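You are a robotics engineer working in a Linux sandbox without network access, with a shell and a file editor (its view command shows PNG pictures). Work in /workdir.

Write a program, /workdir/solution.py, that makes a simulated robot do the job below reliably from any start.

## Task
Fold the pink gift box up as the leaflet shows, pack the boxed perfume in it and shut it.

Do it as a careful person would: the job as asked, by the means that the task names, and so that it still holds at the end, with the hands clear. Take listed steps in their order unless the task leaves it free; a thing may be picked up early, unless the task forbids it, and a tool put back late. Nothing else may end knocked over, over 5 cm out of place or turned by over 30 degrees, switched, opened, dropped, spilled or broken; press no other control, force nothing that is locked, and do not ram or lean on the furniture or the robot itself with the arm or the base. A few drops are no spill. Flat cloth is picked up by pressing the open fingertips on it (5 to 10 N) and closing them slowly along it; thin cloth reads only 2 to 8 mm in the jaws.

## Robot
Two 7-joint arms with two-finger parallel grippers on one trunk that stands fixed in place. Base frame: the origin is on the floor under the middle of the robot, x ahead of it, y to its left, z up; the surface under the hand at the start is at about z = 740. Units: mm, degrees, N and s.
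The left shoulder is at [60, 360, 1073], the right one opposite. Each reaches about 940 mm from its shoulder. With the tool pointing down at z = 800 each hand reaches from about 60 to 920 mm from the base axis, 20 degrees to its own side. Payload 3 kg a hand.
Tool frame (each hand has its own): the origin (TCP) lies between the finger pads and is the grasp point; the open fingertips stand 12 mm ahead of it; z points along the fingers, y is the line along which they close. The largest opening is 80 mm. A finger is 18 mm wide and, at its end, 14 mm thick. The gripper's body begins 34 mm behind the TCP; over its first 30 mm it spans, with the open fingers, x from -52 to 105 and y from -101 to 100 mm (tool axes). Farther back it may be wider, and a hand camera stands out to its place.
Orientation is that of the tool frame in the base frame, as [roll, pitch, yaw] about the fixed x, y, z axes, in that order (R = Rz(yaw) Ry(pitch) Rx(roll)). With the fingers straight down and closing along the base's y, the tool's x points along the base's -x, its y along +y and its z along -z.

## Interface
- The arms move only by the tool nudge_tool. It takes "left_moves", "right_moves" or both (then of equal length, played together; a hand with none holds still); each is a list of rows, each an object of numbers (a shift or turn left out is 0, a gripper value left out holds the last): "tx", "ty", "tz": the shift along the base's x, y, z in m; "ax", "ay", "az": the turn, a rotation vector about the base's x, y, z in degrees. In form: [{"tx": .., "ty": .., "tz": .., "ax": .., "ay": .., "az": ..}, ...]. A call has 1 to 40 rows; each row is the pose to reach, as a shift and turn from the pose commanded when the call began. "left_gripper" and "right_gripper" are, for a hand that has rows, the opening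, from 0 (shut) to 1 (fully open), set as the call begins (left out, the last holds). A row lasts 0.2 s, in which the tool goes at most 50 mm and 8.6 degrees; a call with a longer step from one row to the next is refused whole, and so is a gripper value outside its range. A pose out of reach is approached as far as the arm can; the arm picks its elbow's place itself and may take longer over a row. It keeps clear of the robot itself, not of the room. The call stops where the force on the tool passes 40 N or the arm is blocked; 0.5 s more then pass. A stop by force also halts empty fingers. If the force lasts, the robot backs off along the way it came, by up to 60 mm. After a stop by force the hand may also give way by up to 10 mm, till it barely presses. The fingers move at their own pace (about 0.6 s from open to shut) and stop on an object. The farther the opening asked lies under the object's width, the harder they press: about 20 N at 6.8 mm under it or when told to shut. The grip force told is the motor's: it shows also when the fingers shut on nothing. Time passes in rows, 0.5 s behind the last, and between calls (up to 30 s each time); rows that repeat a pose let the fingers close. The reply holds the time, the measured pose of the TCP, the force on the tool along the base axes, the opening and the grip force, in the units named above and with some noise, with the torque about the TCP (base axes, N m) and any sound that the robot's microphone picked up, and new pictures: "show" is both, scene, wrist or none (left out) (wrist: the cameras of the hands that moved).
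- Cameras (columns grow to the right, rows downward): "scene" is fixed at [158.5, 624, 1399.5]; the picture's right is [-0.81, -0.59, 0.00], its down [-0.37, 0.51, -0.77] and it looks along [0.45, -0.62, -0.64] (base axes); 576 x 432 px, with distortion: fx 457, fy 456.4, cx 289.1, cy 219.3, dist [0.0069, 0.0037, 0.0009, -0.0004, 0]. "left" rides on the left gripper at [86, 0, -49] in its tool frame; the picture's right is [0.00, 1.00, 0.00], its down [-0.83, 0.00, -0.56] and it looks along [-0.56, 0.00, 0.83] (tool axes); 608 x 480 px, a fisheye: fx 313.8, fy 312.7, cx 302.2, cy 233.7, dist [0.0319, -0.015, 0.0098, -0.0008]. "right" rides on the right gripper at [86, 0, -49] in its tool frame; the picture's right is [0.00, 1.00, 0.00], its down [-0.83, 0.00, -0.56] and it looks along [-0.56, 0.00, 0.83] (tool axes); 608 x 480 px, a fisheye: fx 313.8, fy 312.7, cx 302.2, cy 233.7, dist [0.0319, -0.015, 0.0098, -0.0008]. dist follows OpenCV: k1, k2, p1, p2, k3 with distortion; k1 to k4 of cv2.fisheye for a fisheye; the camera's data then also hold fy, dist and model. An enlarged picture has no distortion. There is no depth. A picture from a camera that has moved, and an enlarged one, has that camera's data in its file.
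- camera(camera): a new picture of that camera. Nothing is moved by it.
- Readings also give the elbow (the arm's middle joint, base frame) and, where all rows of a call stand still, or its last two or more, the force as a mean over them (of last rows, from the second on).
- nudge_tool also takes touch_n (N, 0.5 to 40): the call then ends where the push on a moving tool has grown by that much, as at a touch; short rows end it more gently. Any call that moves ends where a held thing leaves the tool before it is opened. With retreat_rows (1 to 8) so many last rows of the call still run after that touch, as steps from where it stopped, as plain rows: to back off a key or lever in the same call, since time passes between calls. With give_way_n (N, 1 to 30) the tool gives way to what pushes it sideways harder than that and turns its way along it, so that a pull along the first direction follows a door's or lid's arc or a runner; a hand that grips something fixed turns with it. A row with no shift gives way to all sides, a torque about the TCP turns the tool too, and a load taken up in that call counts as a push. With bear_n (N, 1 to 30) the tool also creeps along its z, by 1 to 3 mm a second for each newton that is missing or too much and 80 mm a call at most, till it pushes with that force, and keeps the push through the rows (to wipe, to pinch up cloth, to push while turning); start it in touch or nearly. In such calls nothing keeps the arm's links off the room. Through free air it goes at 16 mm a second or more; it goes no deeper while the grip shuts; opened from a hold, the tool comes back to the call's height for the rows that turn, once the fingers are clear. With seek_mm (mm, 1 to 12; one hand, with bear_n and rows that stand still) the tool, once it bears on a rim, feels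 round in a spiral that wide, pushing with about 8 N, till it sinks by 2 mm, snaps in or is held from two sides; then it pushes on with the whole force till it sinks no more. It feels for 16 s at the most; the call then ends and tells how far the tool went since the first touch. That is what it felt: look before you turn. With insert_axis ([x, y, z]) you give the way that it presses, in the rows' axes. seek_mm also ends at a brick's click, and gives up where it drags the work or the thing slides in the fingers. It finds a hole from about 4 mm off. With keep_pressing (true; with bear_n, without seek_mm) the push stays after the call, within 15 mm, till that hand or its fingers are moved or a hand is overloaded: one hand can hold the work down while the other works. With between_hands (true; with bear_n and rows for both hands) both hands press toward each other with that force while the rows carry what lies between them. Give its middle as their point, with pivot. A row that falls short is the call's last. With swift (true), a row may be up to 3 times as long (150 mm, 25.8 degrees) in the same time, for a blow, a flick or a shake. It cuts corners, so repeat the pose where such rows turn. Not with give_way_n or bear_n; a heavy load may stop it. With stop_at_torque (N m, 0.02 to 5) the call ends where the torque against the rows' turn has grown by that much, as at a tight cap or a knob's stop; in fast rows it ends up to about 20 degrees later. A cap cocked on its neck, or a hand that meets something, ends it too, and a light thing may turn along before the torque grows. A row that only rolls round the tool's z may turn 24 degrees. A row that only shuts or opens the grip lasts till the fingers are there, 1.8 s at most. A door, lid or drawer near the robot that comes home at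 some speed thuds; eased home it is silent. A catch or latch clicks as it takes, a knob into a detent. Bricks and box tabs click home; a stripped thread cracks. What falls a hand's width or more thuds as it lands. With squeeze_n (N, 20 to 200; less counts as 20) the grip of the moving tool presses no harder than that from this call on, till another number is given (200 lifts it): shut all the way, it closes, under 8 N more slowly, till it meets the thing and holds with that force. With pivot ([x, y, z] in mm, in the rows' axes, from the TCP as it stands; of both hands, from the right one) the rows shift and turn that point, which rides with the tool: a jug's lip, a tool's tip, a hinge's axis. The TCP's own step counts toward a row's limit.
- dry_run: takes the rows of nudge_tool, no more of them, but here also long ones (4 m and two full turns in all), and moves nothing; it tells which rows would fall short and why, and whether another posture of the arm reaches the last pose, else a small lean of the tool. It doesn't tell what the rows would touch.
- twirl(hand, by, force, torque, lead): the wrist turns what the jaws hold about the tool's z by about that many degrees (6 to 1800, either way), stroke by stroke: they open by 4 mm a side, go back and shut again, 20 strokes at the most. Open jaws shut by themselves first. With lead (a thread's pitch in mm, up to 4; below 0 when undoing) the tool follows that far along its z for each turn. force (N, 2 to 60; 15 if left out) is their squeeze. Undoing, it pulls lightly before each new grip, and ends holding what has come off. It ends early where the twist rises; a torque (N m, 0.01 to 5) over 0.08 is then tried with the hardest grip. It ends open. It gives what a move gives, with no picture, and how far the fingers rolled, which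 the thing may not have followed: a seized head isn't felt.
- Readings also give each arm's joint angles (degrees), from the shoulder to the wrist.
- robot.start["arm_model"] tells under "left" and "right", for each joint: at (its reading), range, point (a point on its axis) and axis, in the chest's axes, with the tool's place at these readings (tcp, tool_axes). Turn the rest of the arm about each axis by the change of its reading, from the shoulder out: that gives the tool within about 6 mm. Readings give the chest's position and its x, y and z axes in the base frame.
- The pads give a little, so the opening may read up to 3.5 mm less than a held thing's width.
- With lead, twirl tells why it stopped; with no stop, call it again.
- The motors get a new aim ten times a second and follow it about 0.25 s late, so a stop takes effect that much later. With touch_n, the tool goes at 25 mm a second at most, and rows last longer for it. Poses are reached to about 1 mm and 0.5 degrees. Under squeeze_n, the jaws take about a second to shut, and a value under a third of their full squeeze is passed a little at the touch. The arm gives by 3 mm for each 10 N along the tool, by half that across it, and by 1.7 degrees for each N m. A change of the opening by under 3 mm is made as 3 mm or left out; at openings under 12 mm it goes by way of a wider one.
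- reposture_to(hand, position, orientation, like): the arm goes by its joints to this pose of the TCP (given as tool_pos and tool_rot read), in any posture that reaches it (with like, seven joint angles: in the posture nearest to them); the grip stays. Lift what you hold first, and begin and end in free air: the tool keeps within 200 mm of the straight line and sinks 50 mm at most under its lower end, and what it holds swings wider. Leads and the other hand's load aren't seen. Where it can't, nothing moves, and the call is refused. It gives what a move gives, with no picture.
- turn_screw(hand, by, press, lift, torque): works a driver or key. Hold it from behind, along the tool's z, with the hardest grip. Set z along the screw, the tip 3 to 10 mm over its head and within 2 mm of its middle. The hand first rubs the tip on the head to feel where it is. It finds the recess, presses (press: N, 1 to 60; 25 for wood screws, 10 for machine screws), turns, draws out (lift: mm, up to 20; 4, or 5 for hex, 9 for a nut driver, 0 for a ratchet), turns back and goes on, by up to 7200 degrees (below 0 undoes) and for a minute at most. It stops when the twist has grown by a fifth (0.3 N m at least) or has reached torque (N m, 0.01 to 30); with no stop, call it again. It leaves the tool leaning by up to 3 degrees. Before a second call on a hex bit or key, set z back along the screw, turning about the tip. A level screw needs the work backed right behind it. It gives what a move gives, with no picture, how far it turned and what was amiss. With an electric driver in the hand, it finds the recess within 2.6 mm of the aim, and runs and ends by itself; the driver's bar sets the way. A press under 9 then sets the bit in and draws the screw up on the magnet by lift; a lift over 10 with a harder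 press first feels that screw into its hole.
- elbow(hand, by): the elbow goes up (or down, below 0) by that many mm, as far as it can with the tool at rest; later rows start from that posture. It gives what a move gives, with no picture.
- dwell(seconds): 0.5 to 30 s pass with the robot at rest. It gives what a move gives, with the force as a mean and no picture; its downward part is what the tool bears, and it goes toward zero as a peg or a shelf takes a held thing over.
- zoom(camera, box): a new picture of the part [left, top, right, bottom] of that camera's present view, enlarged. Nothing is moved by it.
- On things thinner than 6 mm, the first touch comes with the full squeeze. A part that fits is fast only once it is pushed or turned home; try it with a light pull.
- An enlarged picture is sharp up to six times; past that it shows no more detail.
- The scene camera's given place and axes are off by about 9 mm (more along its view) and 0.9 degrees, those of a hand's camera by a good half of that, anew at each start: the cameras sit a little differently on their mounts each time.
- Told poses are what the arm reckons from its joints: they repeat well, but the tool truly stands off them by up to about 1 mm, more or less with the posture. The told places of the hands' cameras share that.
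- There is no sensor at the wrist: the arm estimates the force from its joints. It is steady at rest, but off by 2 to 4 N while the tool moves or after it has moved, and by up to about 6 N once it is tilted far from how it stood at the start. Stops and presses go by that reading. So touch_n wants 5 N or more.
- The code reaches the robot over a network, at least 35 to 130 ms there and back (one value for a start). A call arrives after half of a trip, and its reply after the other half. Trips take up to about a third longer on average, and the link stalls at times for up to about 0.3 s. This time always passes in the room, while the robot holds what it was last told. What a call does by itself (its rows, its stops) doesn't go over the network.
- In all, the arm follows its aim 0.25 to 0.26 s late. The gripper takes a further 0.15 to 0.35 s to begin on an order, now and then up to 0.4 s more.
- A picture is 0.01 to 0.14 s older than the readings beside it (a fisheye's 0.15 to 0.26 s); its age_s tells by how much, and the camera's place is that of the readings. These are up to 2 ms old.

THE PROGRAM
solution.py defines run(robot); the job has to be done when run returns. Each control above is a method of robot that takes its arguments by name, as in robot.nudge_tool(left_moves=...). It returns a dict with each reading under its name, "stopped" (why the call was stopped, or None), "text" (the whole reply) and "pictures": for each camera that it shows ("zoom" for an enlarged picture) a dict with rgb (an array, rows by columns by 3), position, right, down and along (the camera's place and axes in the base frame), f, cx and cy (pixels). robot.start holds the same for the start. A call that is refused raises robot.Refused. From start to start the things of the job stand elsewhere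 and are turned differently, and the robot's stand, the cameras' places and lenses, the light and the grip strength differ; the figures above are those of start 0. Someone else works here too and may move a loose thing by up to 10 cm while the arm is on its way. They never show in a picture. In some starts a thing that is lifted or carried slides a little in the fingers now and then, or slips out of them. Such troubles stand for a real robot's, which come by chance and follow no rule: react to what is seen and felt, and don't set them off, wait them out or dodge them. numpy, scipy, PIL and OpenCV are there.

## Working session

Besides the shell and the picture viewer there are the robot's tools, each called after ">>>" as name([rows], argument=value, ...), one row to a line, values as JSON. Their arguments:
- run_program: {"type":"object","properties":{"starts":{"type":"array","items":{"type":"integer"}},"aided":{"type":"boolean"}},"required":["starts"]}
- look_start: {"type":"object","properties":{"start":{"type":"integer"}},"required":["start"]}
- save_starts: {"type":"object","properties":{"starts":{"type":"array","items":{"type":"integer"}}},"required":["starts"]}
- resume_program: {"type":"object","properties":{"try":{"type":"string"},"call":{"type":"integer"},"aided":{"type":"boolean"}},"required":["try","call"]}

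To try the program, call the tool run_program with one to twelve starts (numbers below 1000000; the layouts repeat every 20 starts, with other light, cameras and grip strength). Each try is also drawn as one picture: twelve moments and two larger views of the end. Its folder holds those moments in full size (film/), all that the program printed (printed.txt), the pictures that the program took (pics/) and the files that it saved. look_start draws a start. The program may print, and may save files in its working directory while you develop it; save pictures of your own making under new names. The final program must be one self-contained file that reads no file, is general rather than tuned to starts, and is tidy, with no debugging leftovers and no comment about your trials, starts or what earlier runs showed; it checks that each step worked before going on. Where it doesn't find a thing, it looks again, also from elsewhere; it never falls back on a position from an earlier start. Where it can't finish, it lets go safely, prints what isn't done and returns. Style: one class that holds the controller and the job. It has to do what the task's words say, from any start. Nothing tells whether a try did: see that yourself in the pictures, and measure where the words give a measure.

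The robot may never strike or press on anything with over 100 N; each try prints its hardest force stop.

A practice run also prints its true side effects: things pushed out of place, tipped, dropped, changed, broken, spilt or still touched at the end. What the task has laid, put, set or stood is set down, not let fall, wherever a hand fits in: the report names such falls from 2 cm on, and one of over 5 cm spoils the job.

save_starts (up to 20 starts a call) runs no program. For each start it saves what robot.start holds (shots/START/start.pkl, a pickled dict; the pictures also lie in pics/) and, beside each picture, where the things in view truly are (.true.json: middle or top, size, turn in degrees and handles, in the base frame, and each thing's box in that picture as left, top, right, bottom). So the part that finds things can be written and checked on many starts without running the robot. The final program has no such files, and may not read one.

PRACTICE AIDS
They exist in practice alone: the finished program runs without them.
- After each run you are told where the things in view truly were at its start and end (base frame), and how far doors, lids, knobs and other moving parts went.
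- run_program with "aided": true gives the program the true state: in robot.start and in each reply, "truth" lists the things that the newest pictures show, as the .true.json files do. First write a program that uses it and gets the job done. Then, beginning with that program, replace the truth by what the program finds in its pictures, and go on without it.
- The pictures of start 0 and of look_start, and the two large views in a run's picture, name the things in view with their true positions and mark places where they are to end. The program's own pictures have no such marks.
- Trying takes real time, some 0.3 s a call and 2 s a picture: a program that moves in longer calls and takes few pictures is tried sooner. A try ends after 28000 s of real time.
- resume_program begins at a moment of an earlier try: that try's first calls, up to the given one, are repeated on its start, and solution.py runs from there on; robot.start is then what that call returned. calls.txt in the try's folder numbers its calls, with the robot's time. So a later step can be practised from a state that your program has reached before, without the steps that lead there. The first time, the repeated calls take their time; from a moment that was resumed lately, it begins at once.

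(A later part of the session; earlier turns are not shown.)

View /workdir/view/ends.png

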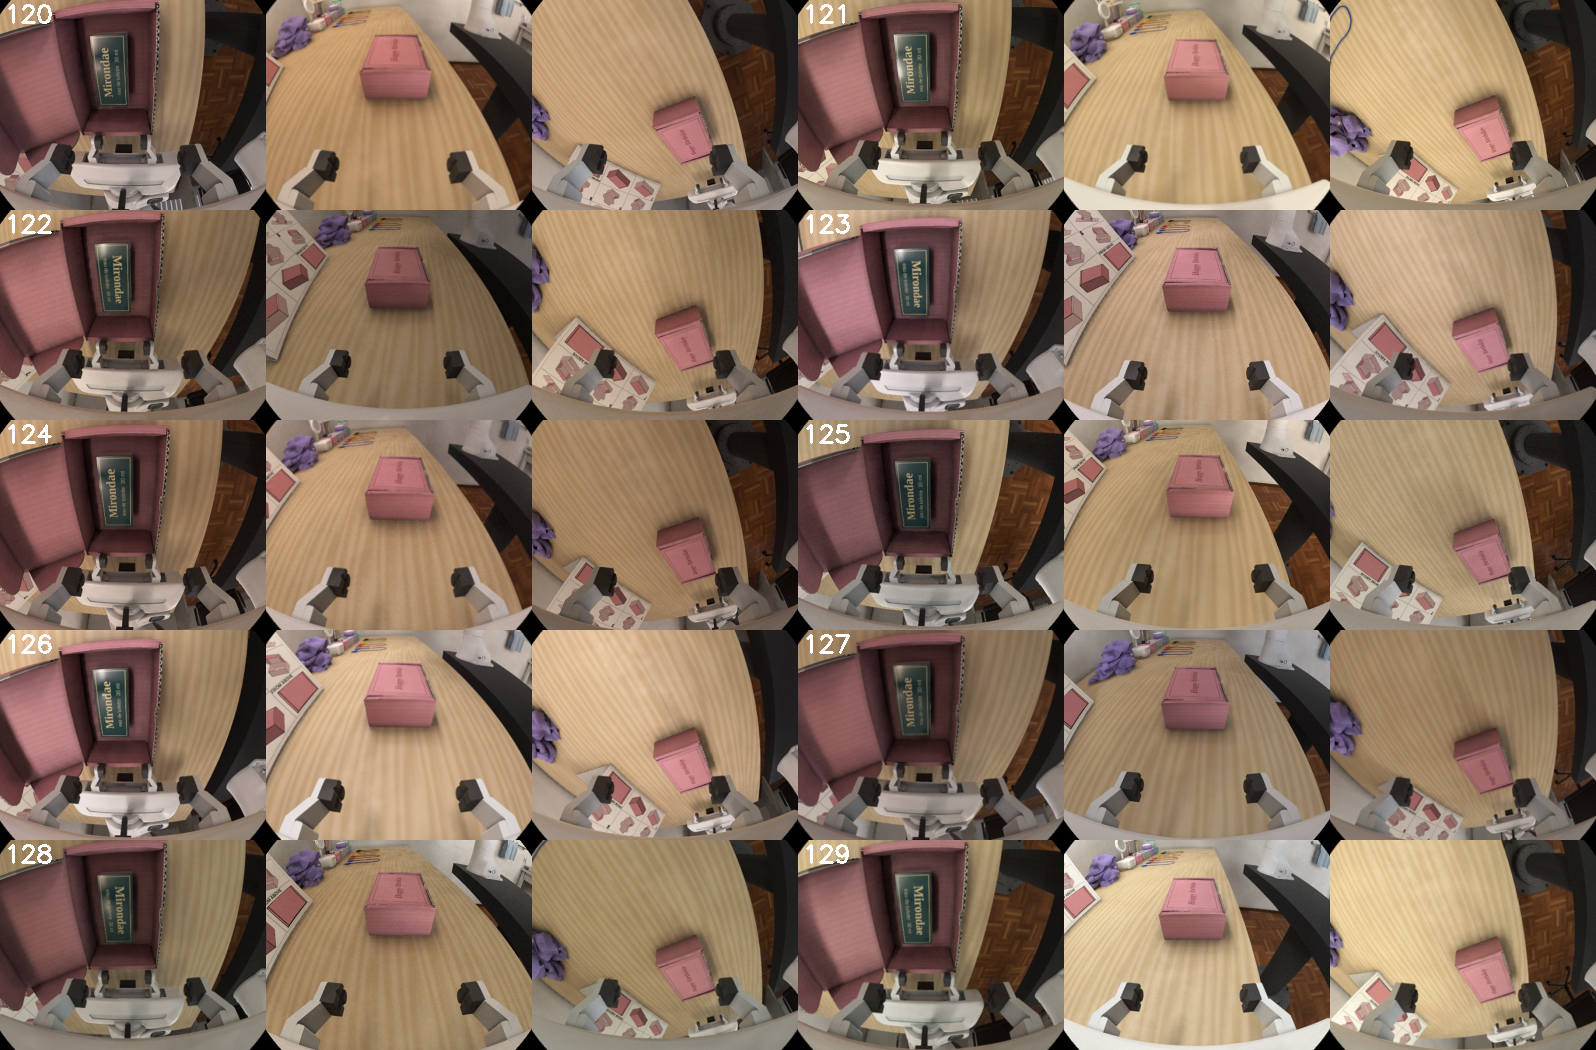

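```bash
cd /workdir && cmp solution.py old/final_051.py && echo same && python3 -m py_compile solution.py && wc -l solution.py && ls && ls -d */*052* *052* 2>/dev/null | head -20; cat tools/seq.py
```

```text
same
1282 solution.py
__pycache__
exp
mk.sh
old
p.sh
pics
runs
shots
sim
solution.py
src
start0
tools
view
runs/052_start120
runs/052_start121
runs/052_start122
runs/052_start123
runs/052_start124
runs/052_start125
runs/052_start126
runs/052_start127
runs/052_start128
runs/052_start129
import sys,glob,cv2,numpy as np
ims=[]
for a in sys.argv[1:]:
    d,ix=a.split(':');F=[f for f in sorted(glob.glob(f'/workdir/runs/{d}/pics/*.png')) if '/000_' not in f]
    for i in ix.split(','):
        im=cv2.resize(cv2.imread(F[int(i)]),(304,240),interpolation=cv2.INTER_AREA);cv2.putText(im,d.split('start')[1]+':'+i,(4,22),0,.7,(255,255,255),2);ims.append(im)
while len(ims)%5: ims.append(ims[0]*0)
cv2.imwrite('/workdir/view/seq.png',np.vstack([np.hstack(ims[i:i+5]) for i in range(0,len(ims),5)]))
```

```bash
cd /workdir && d=$(find . -type d -name '052_start120' | head -1); echo $d; ls $d; cat $d/printed.txt; ls $d/pics | grep png | tr '\n' ' '; head -c 2500 $d/calls.txt
```

```text
./runs/052_start120
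calls.txt
film
film.png
pics
printed.txt
solution.py
The perfume is packed and the box is shut.
000_left.png 000_right.png 000_scene.png 003_left.png 004_right.png 011_left.png 012_right.png 016_left.png 017_right.png 020_right.png 024_right.png 029_right.png 033_right.png 040_right.png 044_left.png 045_right.png 052_left.png 053_right.png 068_left.png 086_left.png 087_right.png 091_left.png 092_right.png 099_left.png 109_left.png 121_left.png 135_left.png 147_left.png 155_right.png 164_right.png 178_right.png 189_right.png 198_right.png 203_left.png 204_right.png 209_right.png 276_right.png 279_right.png 284_left.png 285_right.png 291_right.png 347_right.png 352_left.png 353_right.png 358_left.png 393_left.png 408_left.png 418_right.png 432_right.png 454_right.png 461_right.png 464_right.png 468_right.png 471_right.png 475_right.png 482_right.png 485_right.png 497_right.png 515_left.png 516_right.png 1 1.4 s nudge_tool
2 2.5 s dwell
3 2.7 s camera
4 2.8 s camera
5 7.2 s reposture_to
6 10.8 s reposture_to
7 15.7 s nudge_tool
8 16.8 s dwell
9 16.9 s camera
10 17.1 s camera
11 19.8 s nudge_tool
12 20.9 s dwell
13 21.0 s camera
14 21.2 s camera
15 24.5 s nudge_tool
16 25.6 s dwell
17 25.8 s camera
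18 27.0 s nudge_tool
19 28.1 s dwell
20 28.3 s camera
21 31.5 s nudge_tool
22 34.7 s nudge_tool
23 35.9 s dwell
24 36.0 s camera
25 39.7 s nudge_tool
26 40.8 s dwell
27 40.9 s camera
28 41.8 s nudge_tool
29 42.8 s nudge_tool
30 44.4 s nudge_tool
31 45.9 s nudge_tool
32 47.0 s dwell
33 47.1 s camera
34 50.1 s nudge_tool
35 51.2 s dwell
36 51.4 s camera
37 51.5 s camera
38 54.7 s nudge_tool
39 59.4 s nudge_tool
40 60.6 s nudge_tool
41 62.0 s nudge_tool
42 63.1 s dwell
43 63.3 s camera
44 63.4 s camera
45 66.6 s nudge_tool
46 68.6 s nudge_tool
47 70.4 s nudge_tool
48 72.7 s nudge_tool
49 74.5 s nudge_tool
50 78.3 s nudge_tool
51 81.9 s dwell
52 84.8 s nudge_tool
53 87.1 s nudge_tool
54 88.2 s dwell
55 88.4 s camera
56 92.2 s nudge_tool
57 94.3 s nudge_tool
58 96.5 s nudge_tool
59 98.3 s nudge_tool
60 100.7 s nudge_tool
61 103.4 s dwell
62 106.8 s nudge_tool
63 109.0 s nudge_tool
64 112.7 s nudge_tool
65 114.0 s nudge_tool
66 115.2 s reposture_to
67 116.6 s nudge_tool
68 117.7 s dwell
69 117.8 s camera
70 118.0 s camera
71 122.7 s nudge_tool
72 123.8 s dwell
73 123.9 s camera
74 124.0 s camera
75 126.6 s nudge_tool
76 128.8 s nudge_tool
77 130.7 s nudge_tool
78 132.1 s nudge_tool
79 133.4 s dwell
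80 133.5 s camera
81 135.0 s nudge_tool
82 138.2 s nudge_tool
83 142.4 s nudge_tool
84 148.0 s dwell
85 150.3 s nudge_tool
86 152.9 s nudge_tool
87 154.1 s dwell
88 154.2 s camera
89 156.5 s nudge_tool
90 159.7 s nudge_tool
91 162.2 s nudge_tool
92 165.8 s nudge_tool
93 171.5 s dwell
94 174.9 s nudge_tool
95 177.1 s nudge_tool
96 178.2 s dwell
97 178.4 s camera
98 180.4 s nudge_tool
99 182.8 s nudge_tool
100 184.6 s nudge_tool
101 186.2 s dwell
102 188.9 s nudge_tool
103 191.7 s nudge_tool
104 196.3 s dwell
105 198.2 s nudge_tool
106 200.4 s nudge_tool
107 202.4 s nudge_tool
108 203.5 s dwell
109 203.6 s camera
110 206.3 s nudge_tool
111 208.5 s nudge_tool
112 210.5 s nudge_tool
113 212.1 s dwell
114 215.4 s nudge_tool
115 220.0 s dwell
116 222.2 s nudge_tool
117 224.1 s nudge_tool
118 225.2 s dwell
119 225.3 s camera
120 227.5 s nudge_tool
121 229.7 s nudge_tool
122 231.6 s nudge_tool
123 233.6 s nudge_tool
124 235.3 s nudge_tool
125 236.5 s dwell
126 236.6 s camera
127 240
```

```bash
cd /workdir && ls runs/052_start121/pics | grep png | tr '\n' ' '; echo; python3 tools/seq.py 052_start120:28,29,30,31,32,33,34,35,36,37,38,39,40,41,42; grep -il -e stop -e force runs/05[12]_start*/calls.txt | head
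```

```text
000_left.png 000_right.png 000_scene.png 003_left.png 004_right.png 011_left.png 012_right.png 015_left.png 016_right.png 021_right.png 024_right.png 030_right.png 033_right.png 041_right.png 044_left.png 045_right.png 054_left.png 055_right.png 070_left.png 088_left.png 089_right.png 093_left.png 094_right.png 101_left.png 111_left.png 122_left.png 136_left.png 148_left.png 156_right.png 165_right.png 179_right.png 190_right.png 199_right.png 204_left.png 205_right.png 210_right.png 251_right.png 257_left.png 258_right.png 263_left.png 308_left.png 323_left.png 333_right.png 347_right.png 370_right.png 376_right.png 379_right.png 382_right.png 385_right.png 389_right.png 393_right.png 397_right.png 404_right.png 407_right.png 419_right.png 437_left.png 438_right.png 
```

```bash
cd /workdir && sed -n 1,420p solution.py
```

```text
"""Folds the pink gift box, packs the boxed perfume in it and shuts it.

Lengths are in mm and angles in degrees. The work is planned in the box's frame: its origin is on
the table under the middle of the box's floor, x runs along the front wall to the right, y runs
toward the lid and z up. A side is -1 (left) or 1 (right), for a hand as for a part of the box.
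"""
import re
from contextlib import suppress
from functools import partial
from types import SimpleNamespace

import cv2
import numpy as np
from scipy.ndimage import map_coordinates
from scipy.spatial import cKDTree
from scipy.spatial.transform import Rotation

LEFT, RIGHT = -1, 1
SIDES = {LEFT: 'left', RIGHT: 'right'}
TABLE_Z = 740.0
SQUARE = -90.0                  # the box's yaw when its front wall faces the robot
WORK_PLACE = (500.0, 70.0)      # where both arms get round the box best
NEAREST = 385.0                 # the arms cannot work on a box that lies nearer
VIEWPOINTS = ((470, 50), (540, 130), (500, -20), (450, 110))
TRIES = 4

BATCH = 20                      # rows in one call
GIVE = 0.3                      # how far the arm yields along the tool, in mm for each N
EASY_REACH = 540.0              # from the shoulder to a hand that points down
MOUNT_SPREADS = (4, 4, 5, 0.5, 0.5, 0.5)
TIP = 12.0                      # from the TCP to the fingertips
EDGE = 8.7                      # half a finger's width
BACK = 13.5                     # from a finger's pad to its back

CARD = 3.0
FLOOR_Y = 54.0                  # creases of the front and back wall
WALL_X = 88.3                   # creases of the outer side walls
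RIM = 59.4                      # height of the creases on top of the walls
LID = 104.7
PERFUME = (105.0, 45.0, 32.0)
POSTURES = ((0, 0, 16), (0, 90, 22.5))      # pitch, roll and height of the perfume on its back and on its side

EAR = [(85, 57), (131, 57), (135, 61), (135, 94), (110, 107.5), (85, 109.5)]
WING = [(77, 114.5), (87, 116), (97, 122), (107, 133), (116, 146), (124, 160), (124, 194), (77, 210)]
FLAP = [(72, 216.6), (72, 247), (70, 256), (63, 264), (52, 268)]

# Each panel of the flat blank: the panel it hangs on, a point and the axis of its crease, its outline.
PANELS = {
    'floor': (None, (0, 0), (0, 0), [(-88.3, -54), (88.3, -54), (88.3, 54), (-88.3, 54)]),
    'front wall': ('floor', (0, -54), (-1, 0), [(-85, -112.3), (85, -112.3), (85, -54), (-85, -54)]),
    'back wall': ('floor', (0, 54), (1, 0), [(-85, 54), (85, 54), (85, 111.9), (-85, 111.9)]),
    'lid': ('back wall', (0, 111.9), (1, 0), [(-77, 111.9), (77, 111.9), (77, 216.6), (-77, 216.6)]),
    'tuck flap': ('lid', (0, 216.6), (1, 0), FLAP + [(-x, y) for x, y in FLAP[::-1]]),
    **{f'{word} {name}': (parent.format(word), (side * crease, 0), (0, -side),
                          [(side * x, y) for x, y in outline[::side]])
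       for side, word in SIDES.items() for name, parent, crease, outline in (
           ('front ear', 'front wall', 85, [(x, -y) for x, y in EAR[::-1]]),
           ('back ear', 'back wall', 85, EAR),
           ('outer wall', 'floor', 88.3, [(88.3, -55), (146.3, -55), (146.3, 55), (88.3, 55)]),
           ('wall top', '{} outer wall', 146.3, [(146.3, -51), (153, -51), (153, 51), (146.3, 51)]),
           ('inner wall', '{} wall top', 153, [(153, -51), (209, -48), (209, 48), (153, 51)]),
           ('lid wing', 'lid', 77, WING))},
}


def sin(angle):
    return np.sin(np.radians(angle))


def cos(angle):
    return np.cos(np.radians(angle))


def unit(vector):
    return np.asarray(vector, float) / np.linalg.norm(vector, axis=-1, keepdims=True)


def turn(vector):
    """The matrix of a rotation vector."""
    return Rotation.from_rotvec(vector, degrees=True).as_matrix()


def turn_between(start, end):
    return Rotation.from_matrix(end @ start.T).as_rotvec(degrees=True)


def hand(heading=-90, lean=0, toward=0):
    """Axes of a hand that points down, its camera toward `heading`, its wrist leaning `toward`."""
    down = np.array([[cos(heading), sin(heading), 0], [sin(heading), -cos(heading), 0], [0, 0, -1]])
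    return turn([-lean * sin(toward), lean * cos(toward), 0]) @ down


def outward(side):
    """The heading that leads away from the box on that side."""
    return 90 * side - 90


class GiftBoxPacker:
    """A step raises InterruptedError where it has to be broken off; it is then tried again."""

    def __init__(self, robot):
        self.robot = robot
        self.reading = robot.start
        self.aim = {side: self.measured(side) for side in SIDES}
        self.holds = {}
        self.clicks = 0
        self.place = np.array([*WORK_PLACE, SQUARE])
        self.angles = dict.fromkeys(PANELS, 0.0)
        self.bent = {}                  # creases bent since the last look, with the angles expected
        self.loose = {'lid'}            # creases that may spring or sag
        self.mounts = {side: np.zeros(6) for side in SIDES}
        self.resting = 'floor'
        outlines = [outline for *_, outline in PANELS.values()]
        self.blank = self.make_shape('pink', outlines, CARD, self.is_crease, self.panel_poses)
        outline = np.multiply([(-1, -1), (1, -1), (1, 1), (-1, 1)], PERFUME[:2]) / 2
        self.carton = self.make_shape('green', [outline], PERFUME[2], lambda *_: True, self.carton_poses)
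        self.perfume = None             # x, y, yaw, pitch, roll and height of its middle
        self.underside = None           # of the held perfume, in the tool's frame
        self.viewpoints = iter(VIEWPOINTS)
        self.bench = self.work_place = self.parking = None

    # ------------------------------------------------------------------ the job

    def run(self):
        steps = [('find the blank and the perfume', self.survey),
                 ('set the perfume aside', self.park_perfume),
                 ('lay the blank square', self.square_blank),
                 ('lift the walls off the table', self.lift_walls),
                 ('bring the box to the work place', self.bring_to_work_place),
                 ('fold the front wall up', self.fold_front_wall),
                 ('fold the back wall up', self.fold_back_wall)]
        for side, word in SIDES.items():
            steps += [(f'fold the {word} back ear in', partial(self.fold_back_ear, side)),
                      (f'fold the {word} front ear in', partial(self.fold_front_ear, side))]
        steps += [(f'lock the {SIDES[side]} wall', partial(self.fold_side_wall, side)) for side in (RIGHT, LEFT)]
        steps += [(f'fold the {SIDES[side]} lid wing', partial(self.fold_wing, side)) for side in (LEFT, RIGHT)]
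        steps += [('fold the tuck flap', self.fold_flap),
                  ('pack the perfume', self.pack_perfume),
                  ('shut the lid', self.shut_lid)]
        for index, (_, step) in enumerate(steps):
            if not any(self.attempt(step, again) for again in range(TRIES)):
                self.let_go()
                print('Not done:', '; '.join(name for name, _ in steps[index:]))
                return
        print('The perfume is packed and the box is shut.')

    def attempt(self, step, again):
        """Tries a step once and tells whether it was seen to have worked."""
        try:
            if again and self.bench is not None:
                self.look_again()
            return step()
        except (InterruptedError, self.robot.Refused) as reason:
            print('Broken off:', reason)
            self.let_go()
            return False

    def park_perfume(self):
        """Sets the perfume down beyond the room that the right hand needs for folding."""
        def is_aside():
            return self.edge_points(self.carton, self.perfume)[:, 1].max() < self.parking[1] + PERFUME[0] / 2 + 20

        if not is_aside():
            self.grasp_perfume(6)
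            self.carry([(np.array([*self.perfume[:2], TABLE_Z + 9]), self.aim[RIGHT][1]),
                        (np.array([*self.parking, TABLE_Z + 9]), turn([0, 0, SQUARE]) @ hand(0))])
            self.release(RIGHT)
            self.look_for_perfume()
        return is_aside()

    def square_blank(self):
        """Slides the blank to the bench by its lid and a side wall. It slips, so this takes a few strokes."""
        def strain(spots):
            return max(abs(np.linalg.norm(self.at([*spot, 0], hand())[0][:2] - self.shoulder(side)) - EASY_REACH)
                       for side, spot in spots.items())

        for stroke in range(2 * TRIES):
            spots = min(({side: (side * 45, 170), -side: (-side * 155, 0)} for side in SIDES), key=strain)
            if self.slide(spots, self.bench, 12 + 2 * stroke):
                return True
        return False

    def lift_walls(self):
        """Creases the front and the back wall so that they stand off the table."""
        self.tip_blank_up()
        if self.angles['front wall'] < 13:
            self.release(RIGHT)
            return False
        self.lift_back_wall()
        self.stand_by(LEFT, RIGHT)
        self.look(SIDES)
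        return self.angles['front wall'] > 18 and self.angles['back wall'] > 28

    def tip_blank_up(self):
        """Pins the front wall and swings the rest up, by the friction of a finger on the flap's edge."""
        def edge(x, angle, z=0.0):
            point = [x, 286 * cos(angle) - FLOOR_Y, table + z + 286 * sin(angle)]
            return self.at(point, hand(), (0, -15 - BACK, TIP))

        table = 0.0
        self.move({LEFT: [self.at([-170, 200, 130], hand())], RIGHT: [self.at([10, -86, 70], hand())]},
                  {LEFT: 30, RIGHT: 80}, free=True)
        self.press(RIGHT, [10, -86], hand(), 'front wall', force=24)
        self.bent = {'front wall': 19}
        if self.angles['front wall'] < 22:
            self.go(LEFT, [edge(-83, 0, z) for z in (60, 15, 5, 1, -2)])
            table = np.clip(self.measured(LEFT)[0][2] - TIP - TABLE_Z, -1.5, 1.5) + 0.4
            self.go(LEFT, [edge(x, 0) for x in (-83, -77, -73, -69.5, -66.5, -64)])
            arc = [edge(np.interp(angle, [0, 20, 45, 80], [-64, -59, -58, -61]), angle)
                   for angle in (1, 2.5, 5, 8, 12, 16, 20, *np.linspace(26, 74, 9))]
            self.go(LEFT, arc)
            self.wait(3)
            self.go(LEFT, arc[:6:-1] + [edge(-100, 26)])
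        self.fly(LEFT, [self.at([-200, 200, 170], hand(-90, 35, 180))], 80)
        self.look([LEFT], resting='front wall')

    def lift_back_wall(self):
        """Gets a finger under the flap of the tipped blank, pins the floor and swings the flap up."""
        def under(x, y, z):
            return self.at([x, y, z], hand(-90, 60, 180), (EDGE, 40, -6.5))

        def swung(angle, x=-58):
            return under(x, FLOOR_Y + 190 * cos(angle), 190 * sin(angle))

        tilt = self.angles['front wall'] - 4
        y, z = 294 * cos(tilt) - FLOOR_Y, max(294 * sin(tilt), 55)
        self.bent = {'front wall': 29, 'back wall': 46}
        self.go(LEFT, [under(-175, y, z + 45), under(-150, y, z), under(-58, y, z)])
        self.release(RIGHT)
        self.press(RIGHT, [30, -22], hand(-90, 15, -90), 'floor', force=20, touch=(6, 0, TIP))
        self.go(LEFT, [swung(angle) for angle in np.linspace(28, 100, 9)])
        self.wait(2)
        self.go(LEFT, [swung(angle) for angle in np.linspace(100, 38, 6)] + [swung(38, -160)])
        self.release(RIGHT)

    def bring_to_work_place(self):
        """With its walls off the table the blank needs less room in front and behind."""
        spots = {side: (side * 175, 0) for side in SIDES}
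        return any(self.slide(spots, self.work_place, 20 + 12 * stroke) for stroke in range(TRIES + 1))

    def fold_front_wall(self):
        """Card springs back, so every crease is bent far past its place and held there a while."""
        def push(angle, gap=0):
            y, z = self.wall_face(angle, 58.3 if angle <= 90 else 48)
            return self.at([-10, -y - gap, max(z - 10.3 * (angle <= 90), 5)], hand(), (-EDGE, 0, TIP))

        self.hold_panel(RIGHT)
        start = min(self.angles['front wall'] - 5, 80)
        self.bent = {'front wall': 83}
        self.fly(LEFT, [self.above(push(start, 10), 110), push(start, 10)], 50)
        self.go(LEFT, [push(angle) for angle in (*np.linspace(start, 90, 9), *np.linspace(96, 149, 9))])
        self.wait(5)
        self.go(LEFT, [push(angle) for angle in np.linspace(149, 65, 6)] + [self.above(push(65), 130)])
        self.stand_by(LEFT)
        self.look([LEFT])
        return self.angles['front wall'] > 74

    def fold_back_wall(self):
        """Pushes the lid upright by the flap, then slides down it on to the back wall."""
        def behind(y, z):
            return self.at([-10, y, z], hand(), (EDGE, 0, TIP))

        def push(angle, along, lean=32):
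            return self.at([-10, *self.wall_face(angle, along)], hand(-90, lean, 90), (EDGE, 0, TIP))

        self.hold_panel(RIGHT)
        _, y, z = self.on_panel('tuck flap', [0, 268, -CARD / 2])
        start = min(np.degrees(np.arctan2(z, y - FLOOR_Y)), 84)
        self.bent = {'back wall': 80}
        self.fly(LEFT, [behind(y - 40, max(z + 60, 210)), behind(y + 12, z + 20), behind(y + 12, z - 15)], 0)
        self.go(LEFT, [behind(FLOOR_Y + 213 * cos(angle), 213 * sin(angle) - 13.5) for angle in np.arange(start, 86, 8)]
                + [push(95, 195, 14), push(105, 195, 28)])
        self.go(LEFT, [push(112, 170), push(118, 140), push(123, 110), push(127, 80), push(130, 60)]
                + [push(angle, 48) for angle in (133, 137, 141, 145, 149)], step=20)
        self.wait(5)
        self.go(LEFT, [push(135, 48), push(122, 60), push(115, 100), push(112, 150), push(100, 185, 24),
                       push(88, 195, 12), push(76, 200, 0), self.at([-40, 115, 240], hand(-100))])
        self.stand_by(LEFT)
        self.look([LEFT])
        return self.angles['back wall'] > 72

    def fold_back_ear(self, side):
        """The hand turns along with the ear, so that it stays clear of the lid."""
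        def push(angle, along, z, twist, gap=0):
            heading = outward(side) - side * twist
            point = self.ear_face(side, 'back', angle, along, z) + gap * np.array([side * sin(twist), cos(twist), 0])
            corner = EDGE * np.clip((angle - twist + 5) / 15, 0, 1) * (angle >= twist)
            return self.at(point, hand(heading, 25 - twist / 10, heading), (-corner, -side * 25, TIP))

        ear = f'{SIDES[side]} back ear'
        self.hold_panel(-side)
        self.stand_by(side)
        if self.angles['back wall'] < 76:
            self.raise_back_wall(side)
        self.bent = {'back wall': 80, ear: 83}
        self.fly(side, [self.above(push(-8, 100, 25, 0, 8), 90), push(-8, 85, 25, 0, 8), push(-8, 45, 13, 0, 8)], 50)
        self.go(side, [push(angle, 41, 13, 0) for angle in (-5, 10, 25, 40, 55, 62)])
        self.wait(1)
        self.go(side, [push(40, 41, 13, 0), push(20, 41, 14, 0), push(20, 41, 27, 10)]
                + [push(angle, 40, 27, angle - 10) for angle in (35, 50, 65)])
        self.go(side, [push(angle, np.interp(angle, [65, 100], [40, 36]), np.interp(angle, [90, 110], [27, 30]),
                            min(angle - 10, 90)) for angle in np.linspace(75, 150, 8)])
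        self.wait(4)
        self.go(side, [push(angle, 37, 30, 90) for angle in np.linspace(150, 90, 5)] + [push(90, 37, 30, 90, 9)])
        self.go(side, [self.shifted(side, y=-20, z=45), self.shifted(side, y=-30, z=75),
                       self.at([side * 130, -80, 130], hand(-90 + 30 * side))])
        self.stand_by(side)
        self.look([side])
        return self.angles[ear] > 68

    def fold_front_ear(self, side):
        def push(angle, along, z, gap=0):
            point = self.ear_face(side, 'front', angle, along, z) - [0, gap, 0]
            touch = (-EDGE, -side * (20 + np.interp(angle, [75, 105], [BACK, 0])), TIP)
            return self.at(point, hand(outward(side), 25, outward(side)), touch)

        ear = f'{SIDES[side]} front ear'
        self.hold_panel(-side)
        self.stand_by(side)
        self.bent = {ear: 83}
        self.fly(side, [push(-8, 41, z, 10) for z in (90, 30, 13)], 40)
        self.go(side, [push(angle, 41, 13) for angle in (-5, 10, 25, 40, 55, 70, 80)])
        self.wait(1)
        self.go(side, [push(55, 41, 13), push(35, 41, 14)] + [push(angle, 41, 31) for angle in (35, 50, 65, 80)]
                + [push(angle, np.interp(angle, [80, 110], [41, 34]), 31) for angle in np.linspace(90, 152, 7)])
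        self.wait(4)
        self.go(side, [push(angle, 36, 31) for angle in np.linspace(152, 70, 6)] + [push(70, 36, 85)])
        self.stand_by(side)
        self.look([side])
        return self.angles[ear] > 68

    def raise_back_wall(self, side):
        """Bends a back wall that has sagged forward again, by the top of the lid."""
        def behind(y, z):
            return self.at([30 * side, y, z], hand(), (EDGE, 0, TIP))

        _, y, z = self.on_panel('tuck flap', [0, 268, -CARD / 2])
        self.bent = {'back wall': 81}
        self.fly(side, [self.at([side * 190, 110, 260], hand()), behind(y + 25, 250), behind(y + 25, z - 18)], 0)
        self.go(side, [behind(min(y, 100), 190), behind(50, 195), behind(30, 195)])
        self.wait(2)
        self.go(side, [behind(115, 195), behind(115, 255), self.at([side * 190, 90, 260], hand())])
        self.stand_by(side)
        self.look([side])

    def fold_side_wall(self, side):
        outer, top, inner, *ears = (f'{SIDES[side]} {name}' for name in
                                    ('outer wall', 'wall top', 'inner wall', 'front ear', 'back ear'))
        if self.angles['back wall'] < 76:
            (self.hold_panel if side == RIGHT else self.hold_rim)(-side)
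            self.raise_back_wall(side)
        self.hold_wall(-side)
        self.stand_by(side)
        self.bent = {'back wall': 88, outer: 90}
        if self.angles[inner] < 30:
            self.raise_side_wall(side)
            self.roll_side_wall(side)
        else:
            self.right_side_wall(side, 95 - self.angles[outer])
        self.lock_side_wall(side)
        self.stand_by(side, out=100)
        self.look([side])
        locked = self.angles[inner] > 75 or self.clicks > 0 and self.angles[outer] > 70
        if locked:
            self.fix(outer, top, inner, *ears)
        return locked

    def raise_side_wall(self, side):
        """The hand on the front wall tips the box, so that a finger gets under the flat side wall."""
        def push(swing, tilt=0, lean=30, depth=11, along=121.5):
            u, z = 2 * WALL_X + along * cos(swing), CARD / 2 + along * sin(swing)
            u, z = u * cos(tilt) - z * sin(tilt) - WALL_X, u * sin(tilt) + z * cos(tilt)
            point = [side * (u - depth * sin(lean)), -28 if lean else -15, z - depth * cos(lean)]
            return self.at(point, hand(-90, lean, outward(side)), (0, side * BACK, TIP))

        def tipped(tilt):
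            return self.tipped_out(-side, self.wall_grasp(-side), tilt)

        ready = push(-5, 14, along=145)
        self.fly(side, [self.above(ready, 120)], 0)
        self.move({-side: [tipped(tilt) for tilt in (3, 7, 11, 14, 14)], side: [self.aim[side], ready]})
        self.go(side, [push(-5, 14, along=123), push(2, 14, along=123)])
        self.move({-side: [tipped(tilt) for tilt in (11, 8, 5, 2, 0, 0)],
                   side: [push(9, 11), push(16, 8), push(23, 5), push(31, 2), push(36)]})
        self.bear(-side, 15)
        self.go(side, [push(44), push(52, 0, 30, 12), push(60, 0, 30, 13)]
                + [push(swing, 0, lean, 14) for swing, lean in ((68, 24), (76, 17), (84, 9), (92, 2), (98, 0))])
        self.wait(2)

    def roll_side_wall(self, side):
        """Bends the inner wall in over the ears with the back of a finger."""
        def push(u, z, opening=48):
            return self.at([side * u, 0, z], hand(), (0, side * (opening / 2 + BACK), TIP))

        self.go(side, [push(100, 109, 0), push(130, 104, 0)], step=12)
        self.go(side, [self.aim[side]] * 3 + [push(89, 105)], 48)
        self.go(side, [push(WALL_X + 1.5 * cos(angle) - along * sin(angle), RIM + along * cos(angle) + 1.5 * sin(angle))
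                       for angle, along in zip(range(15, 91, 15), (47, 48, 49, 50, 51, 51))])
        self.wait(2)
        self.go(side, [push(37.3, 50)])

    def right_side_wall(self, side, tilt):
        """Takes up again a side wall that has been rolled and has sprung back."""
        def over(z, angle):
            return self.tipped_out(side, self.astride(side, 48, z), angle)

        self.fly(side, [self.above(over(85, tilt), 130), over(85, tilt)], 48)
        self.go(side, [over(50, angle) for angle in np.linspace(tilt, 0, 7)], step=12)

    def lock_side_wall(self, side):
        """The jaws bring the inner wall's tabs over their slots and the palm presses them home."""
        def press(opening, force):
            with suppress(InterruptedError):
                self.go(side, [self.astride(side, 10, 21)] * 2)
                self.grip(side, opening, squeeze_n=20)
                self.go(side, [self.astride(side, 10, z) for z in (18, 16)])
                self.go(side, [self.aim[side]] * 10, bear_n=force)
                self.wait(0.5)

        self.go(side, [self.astride(side, 40, z) for z in (50, 50, 50, 50, 40, 30, 21)], 40)
```

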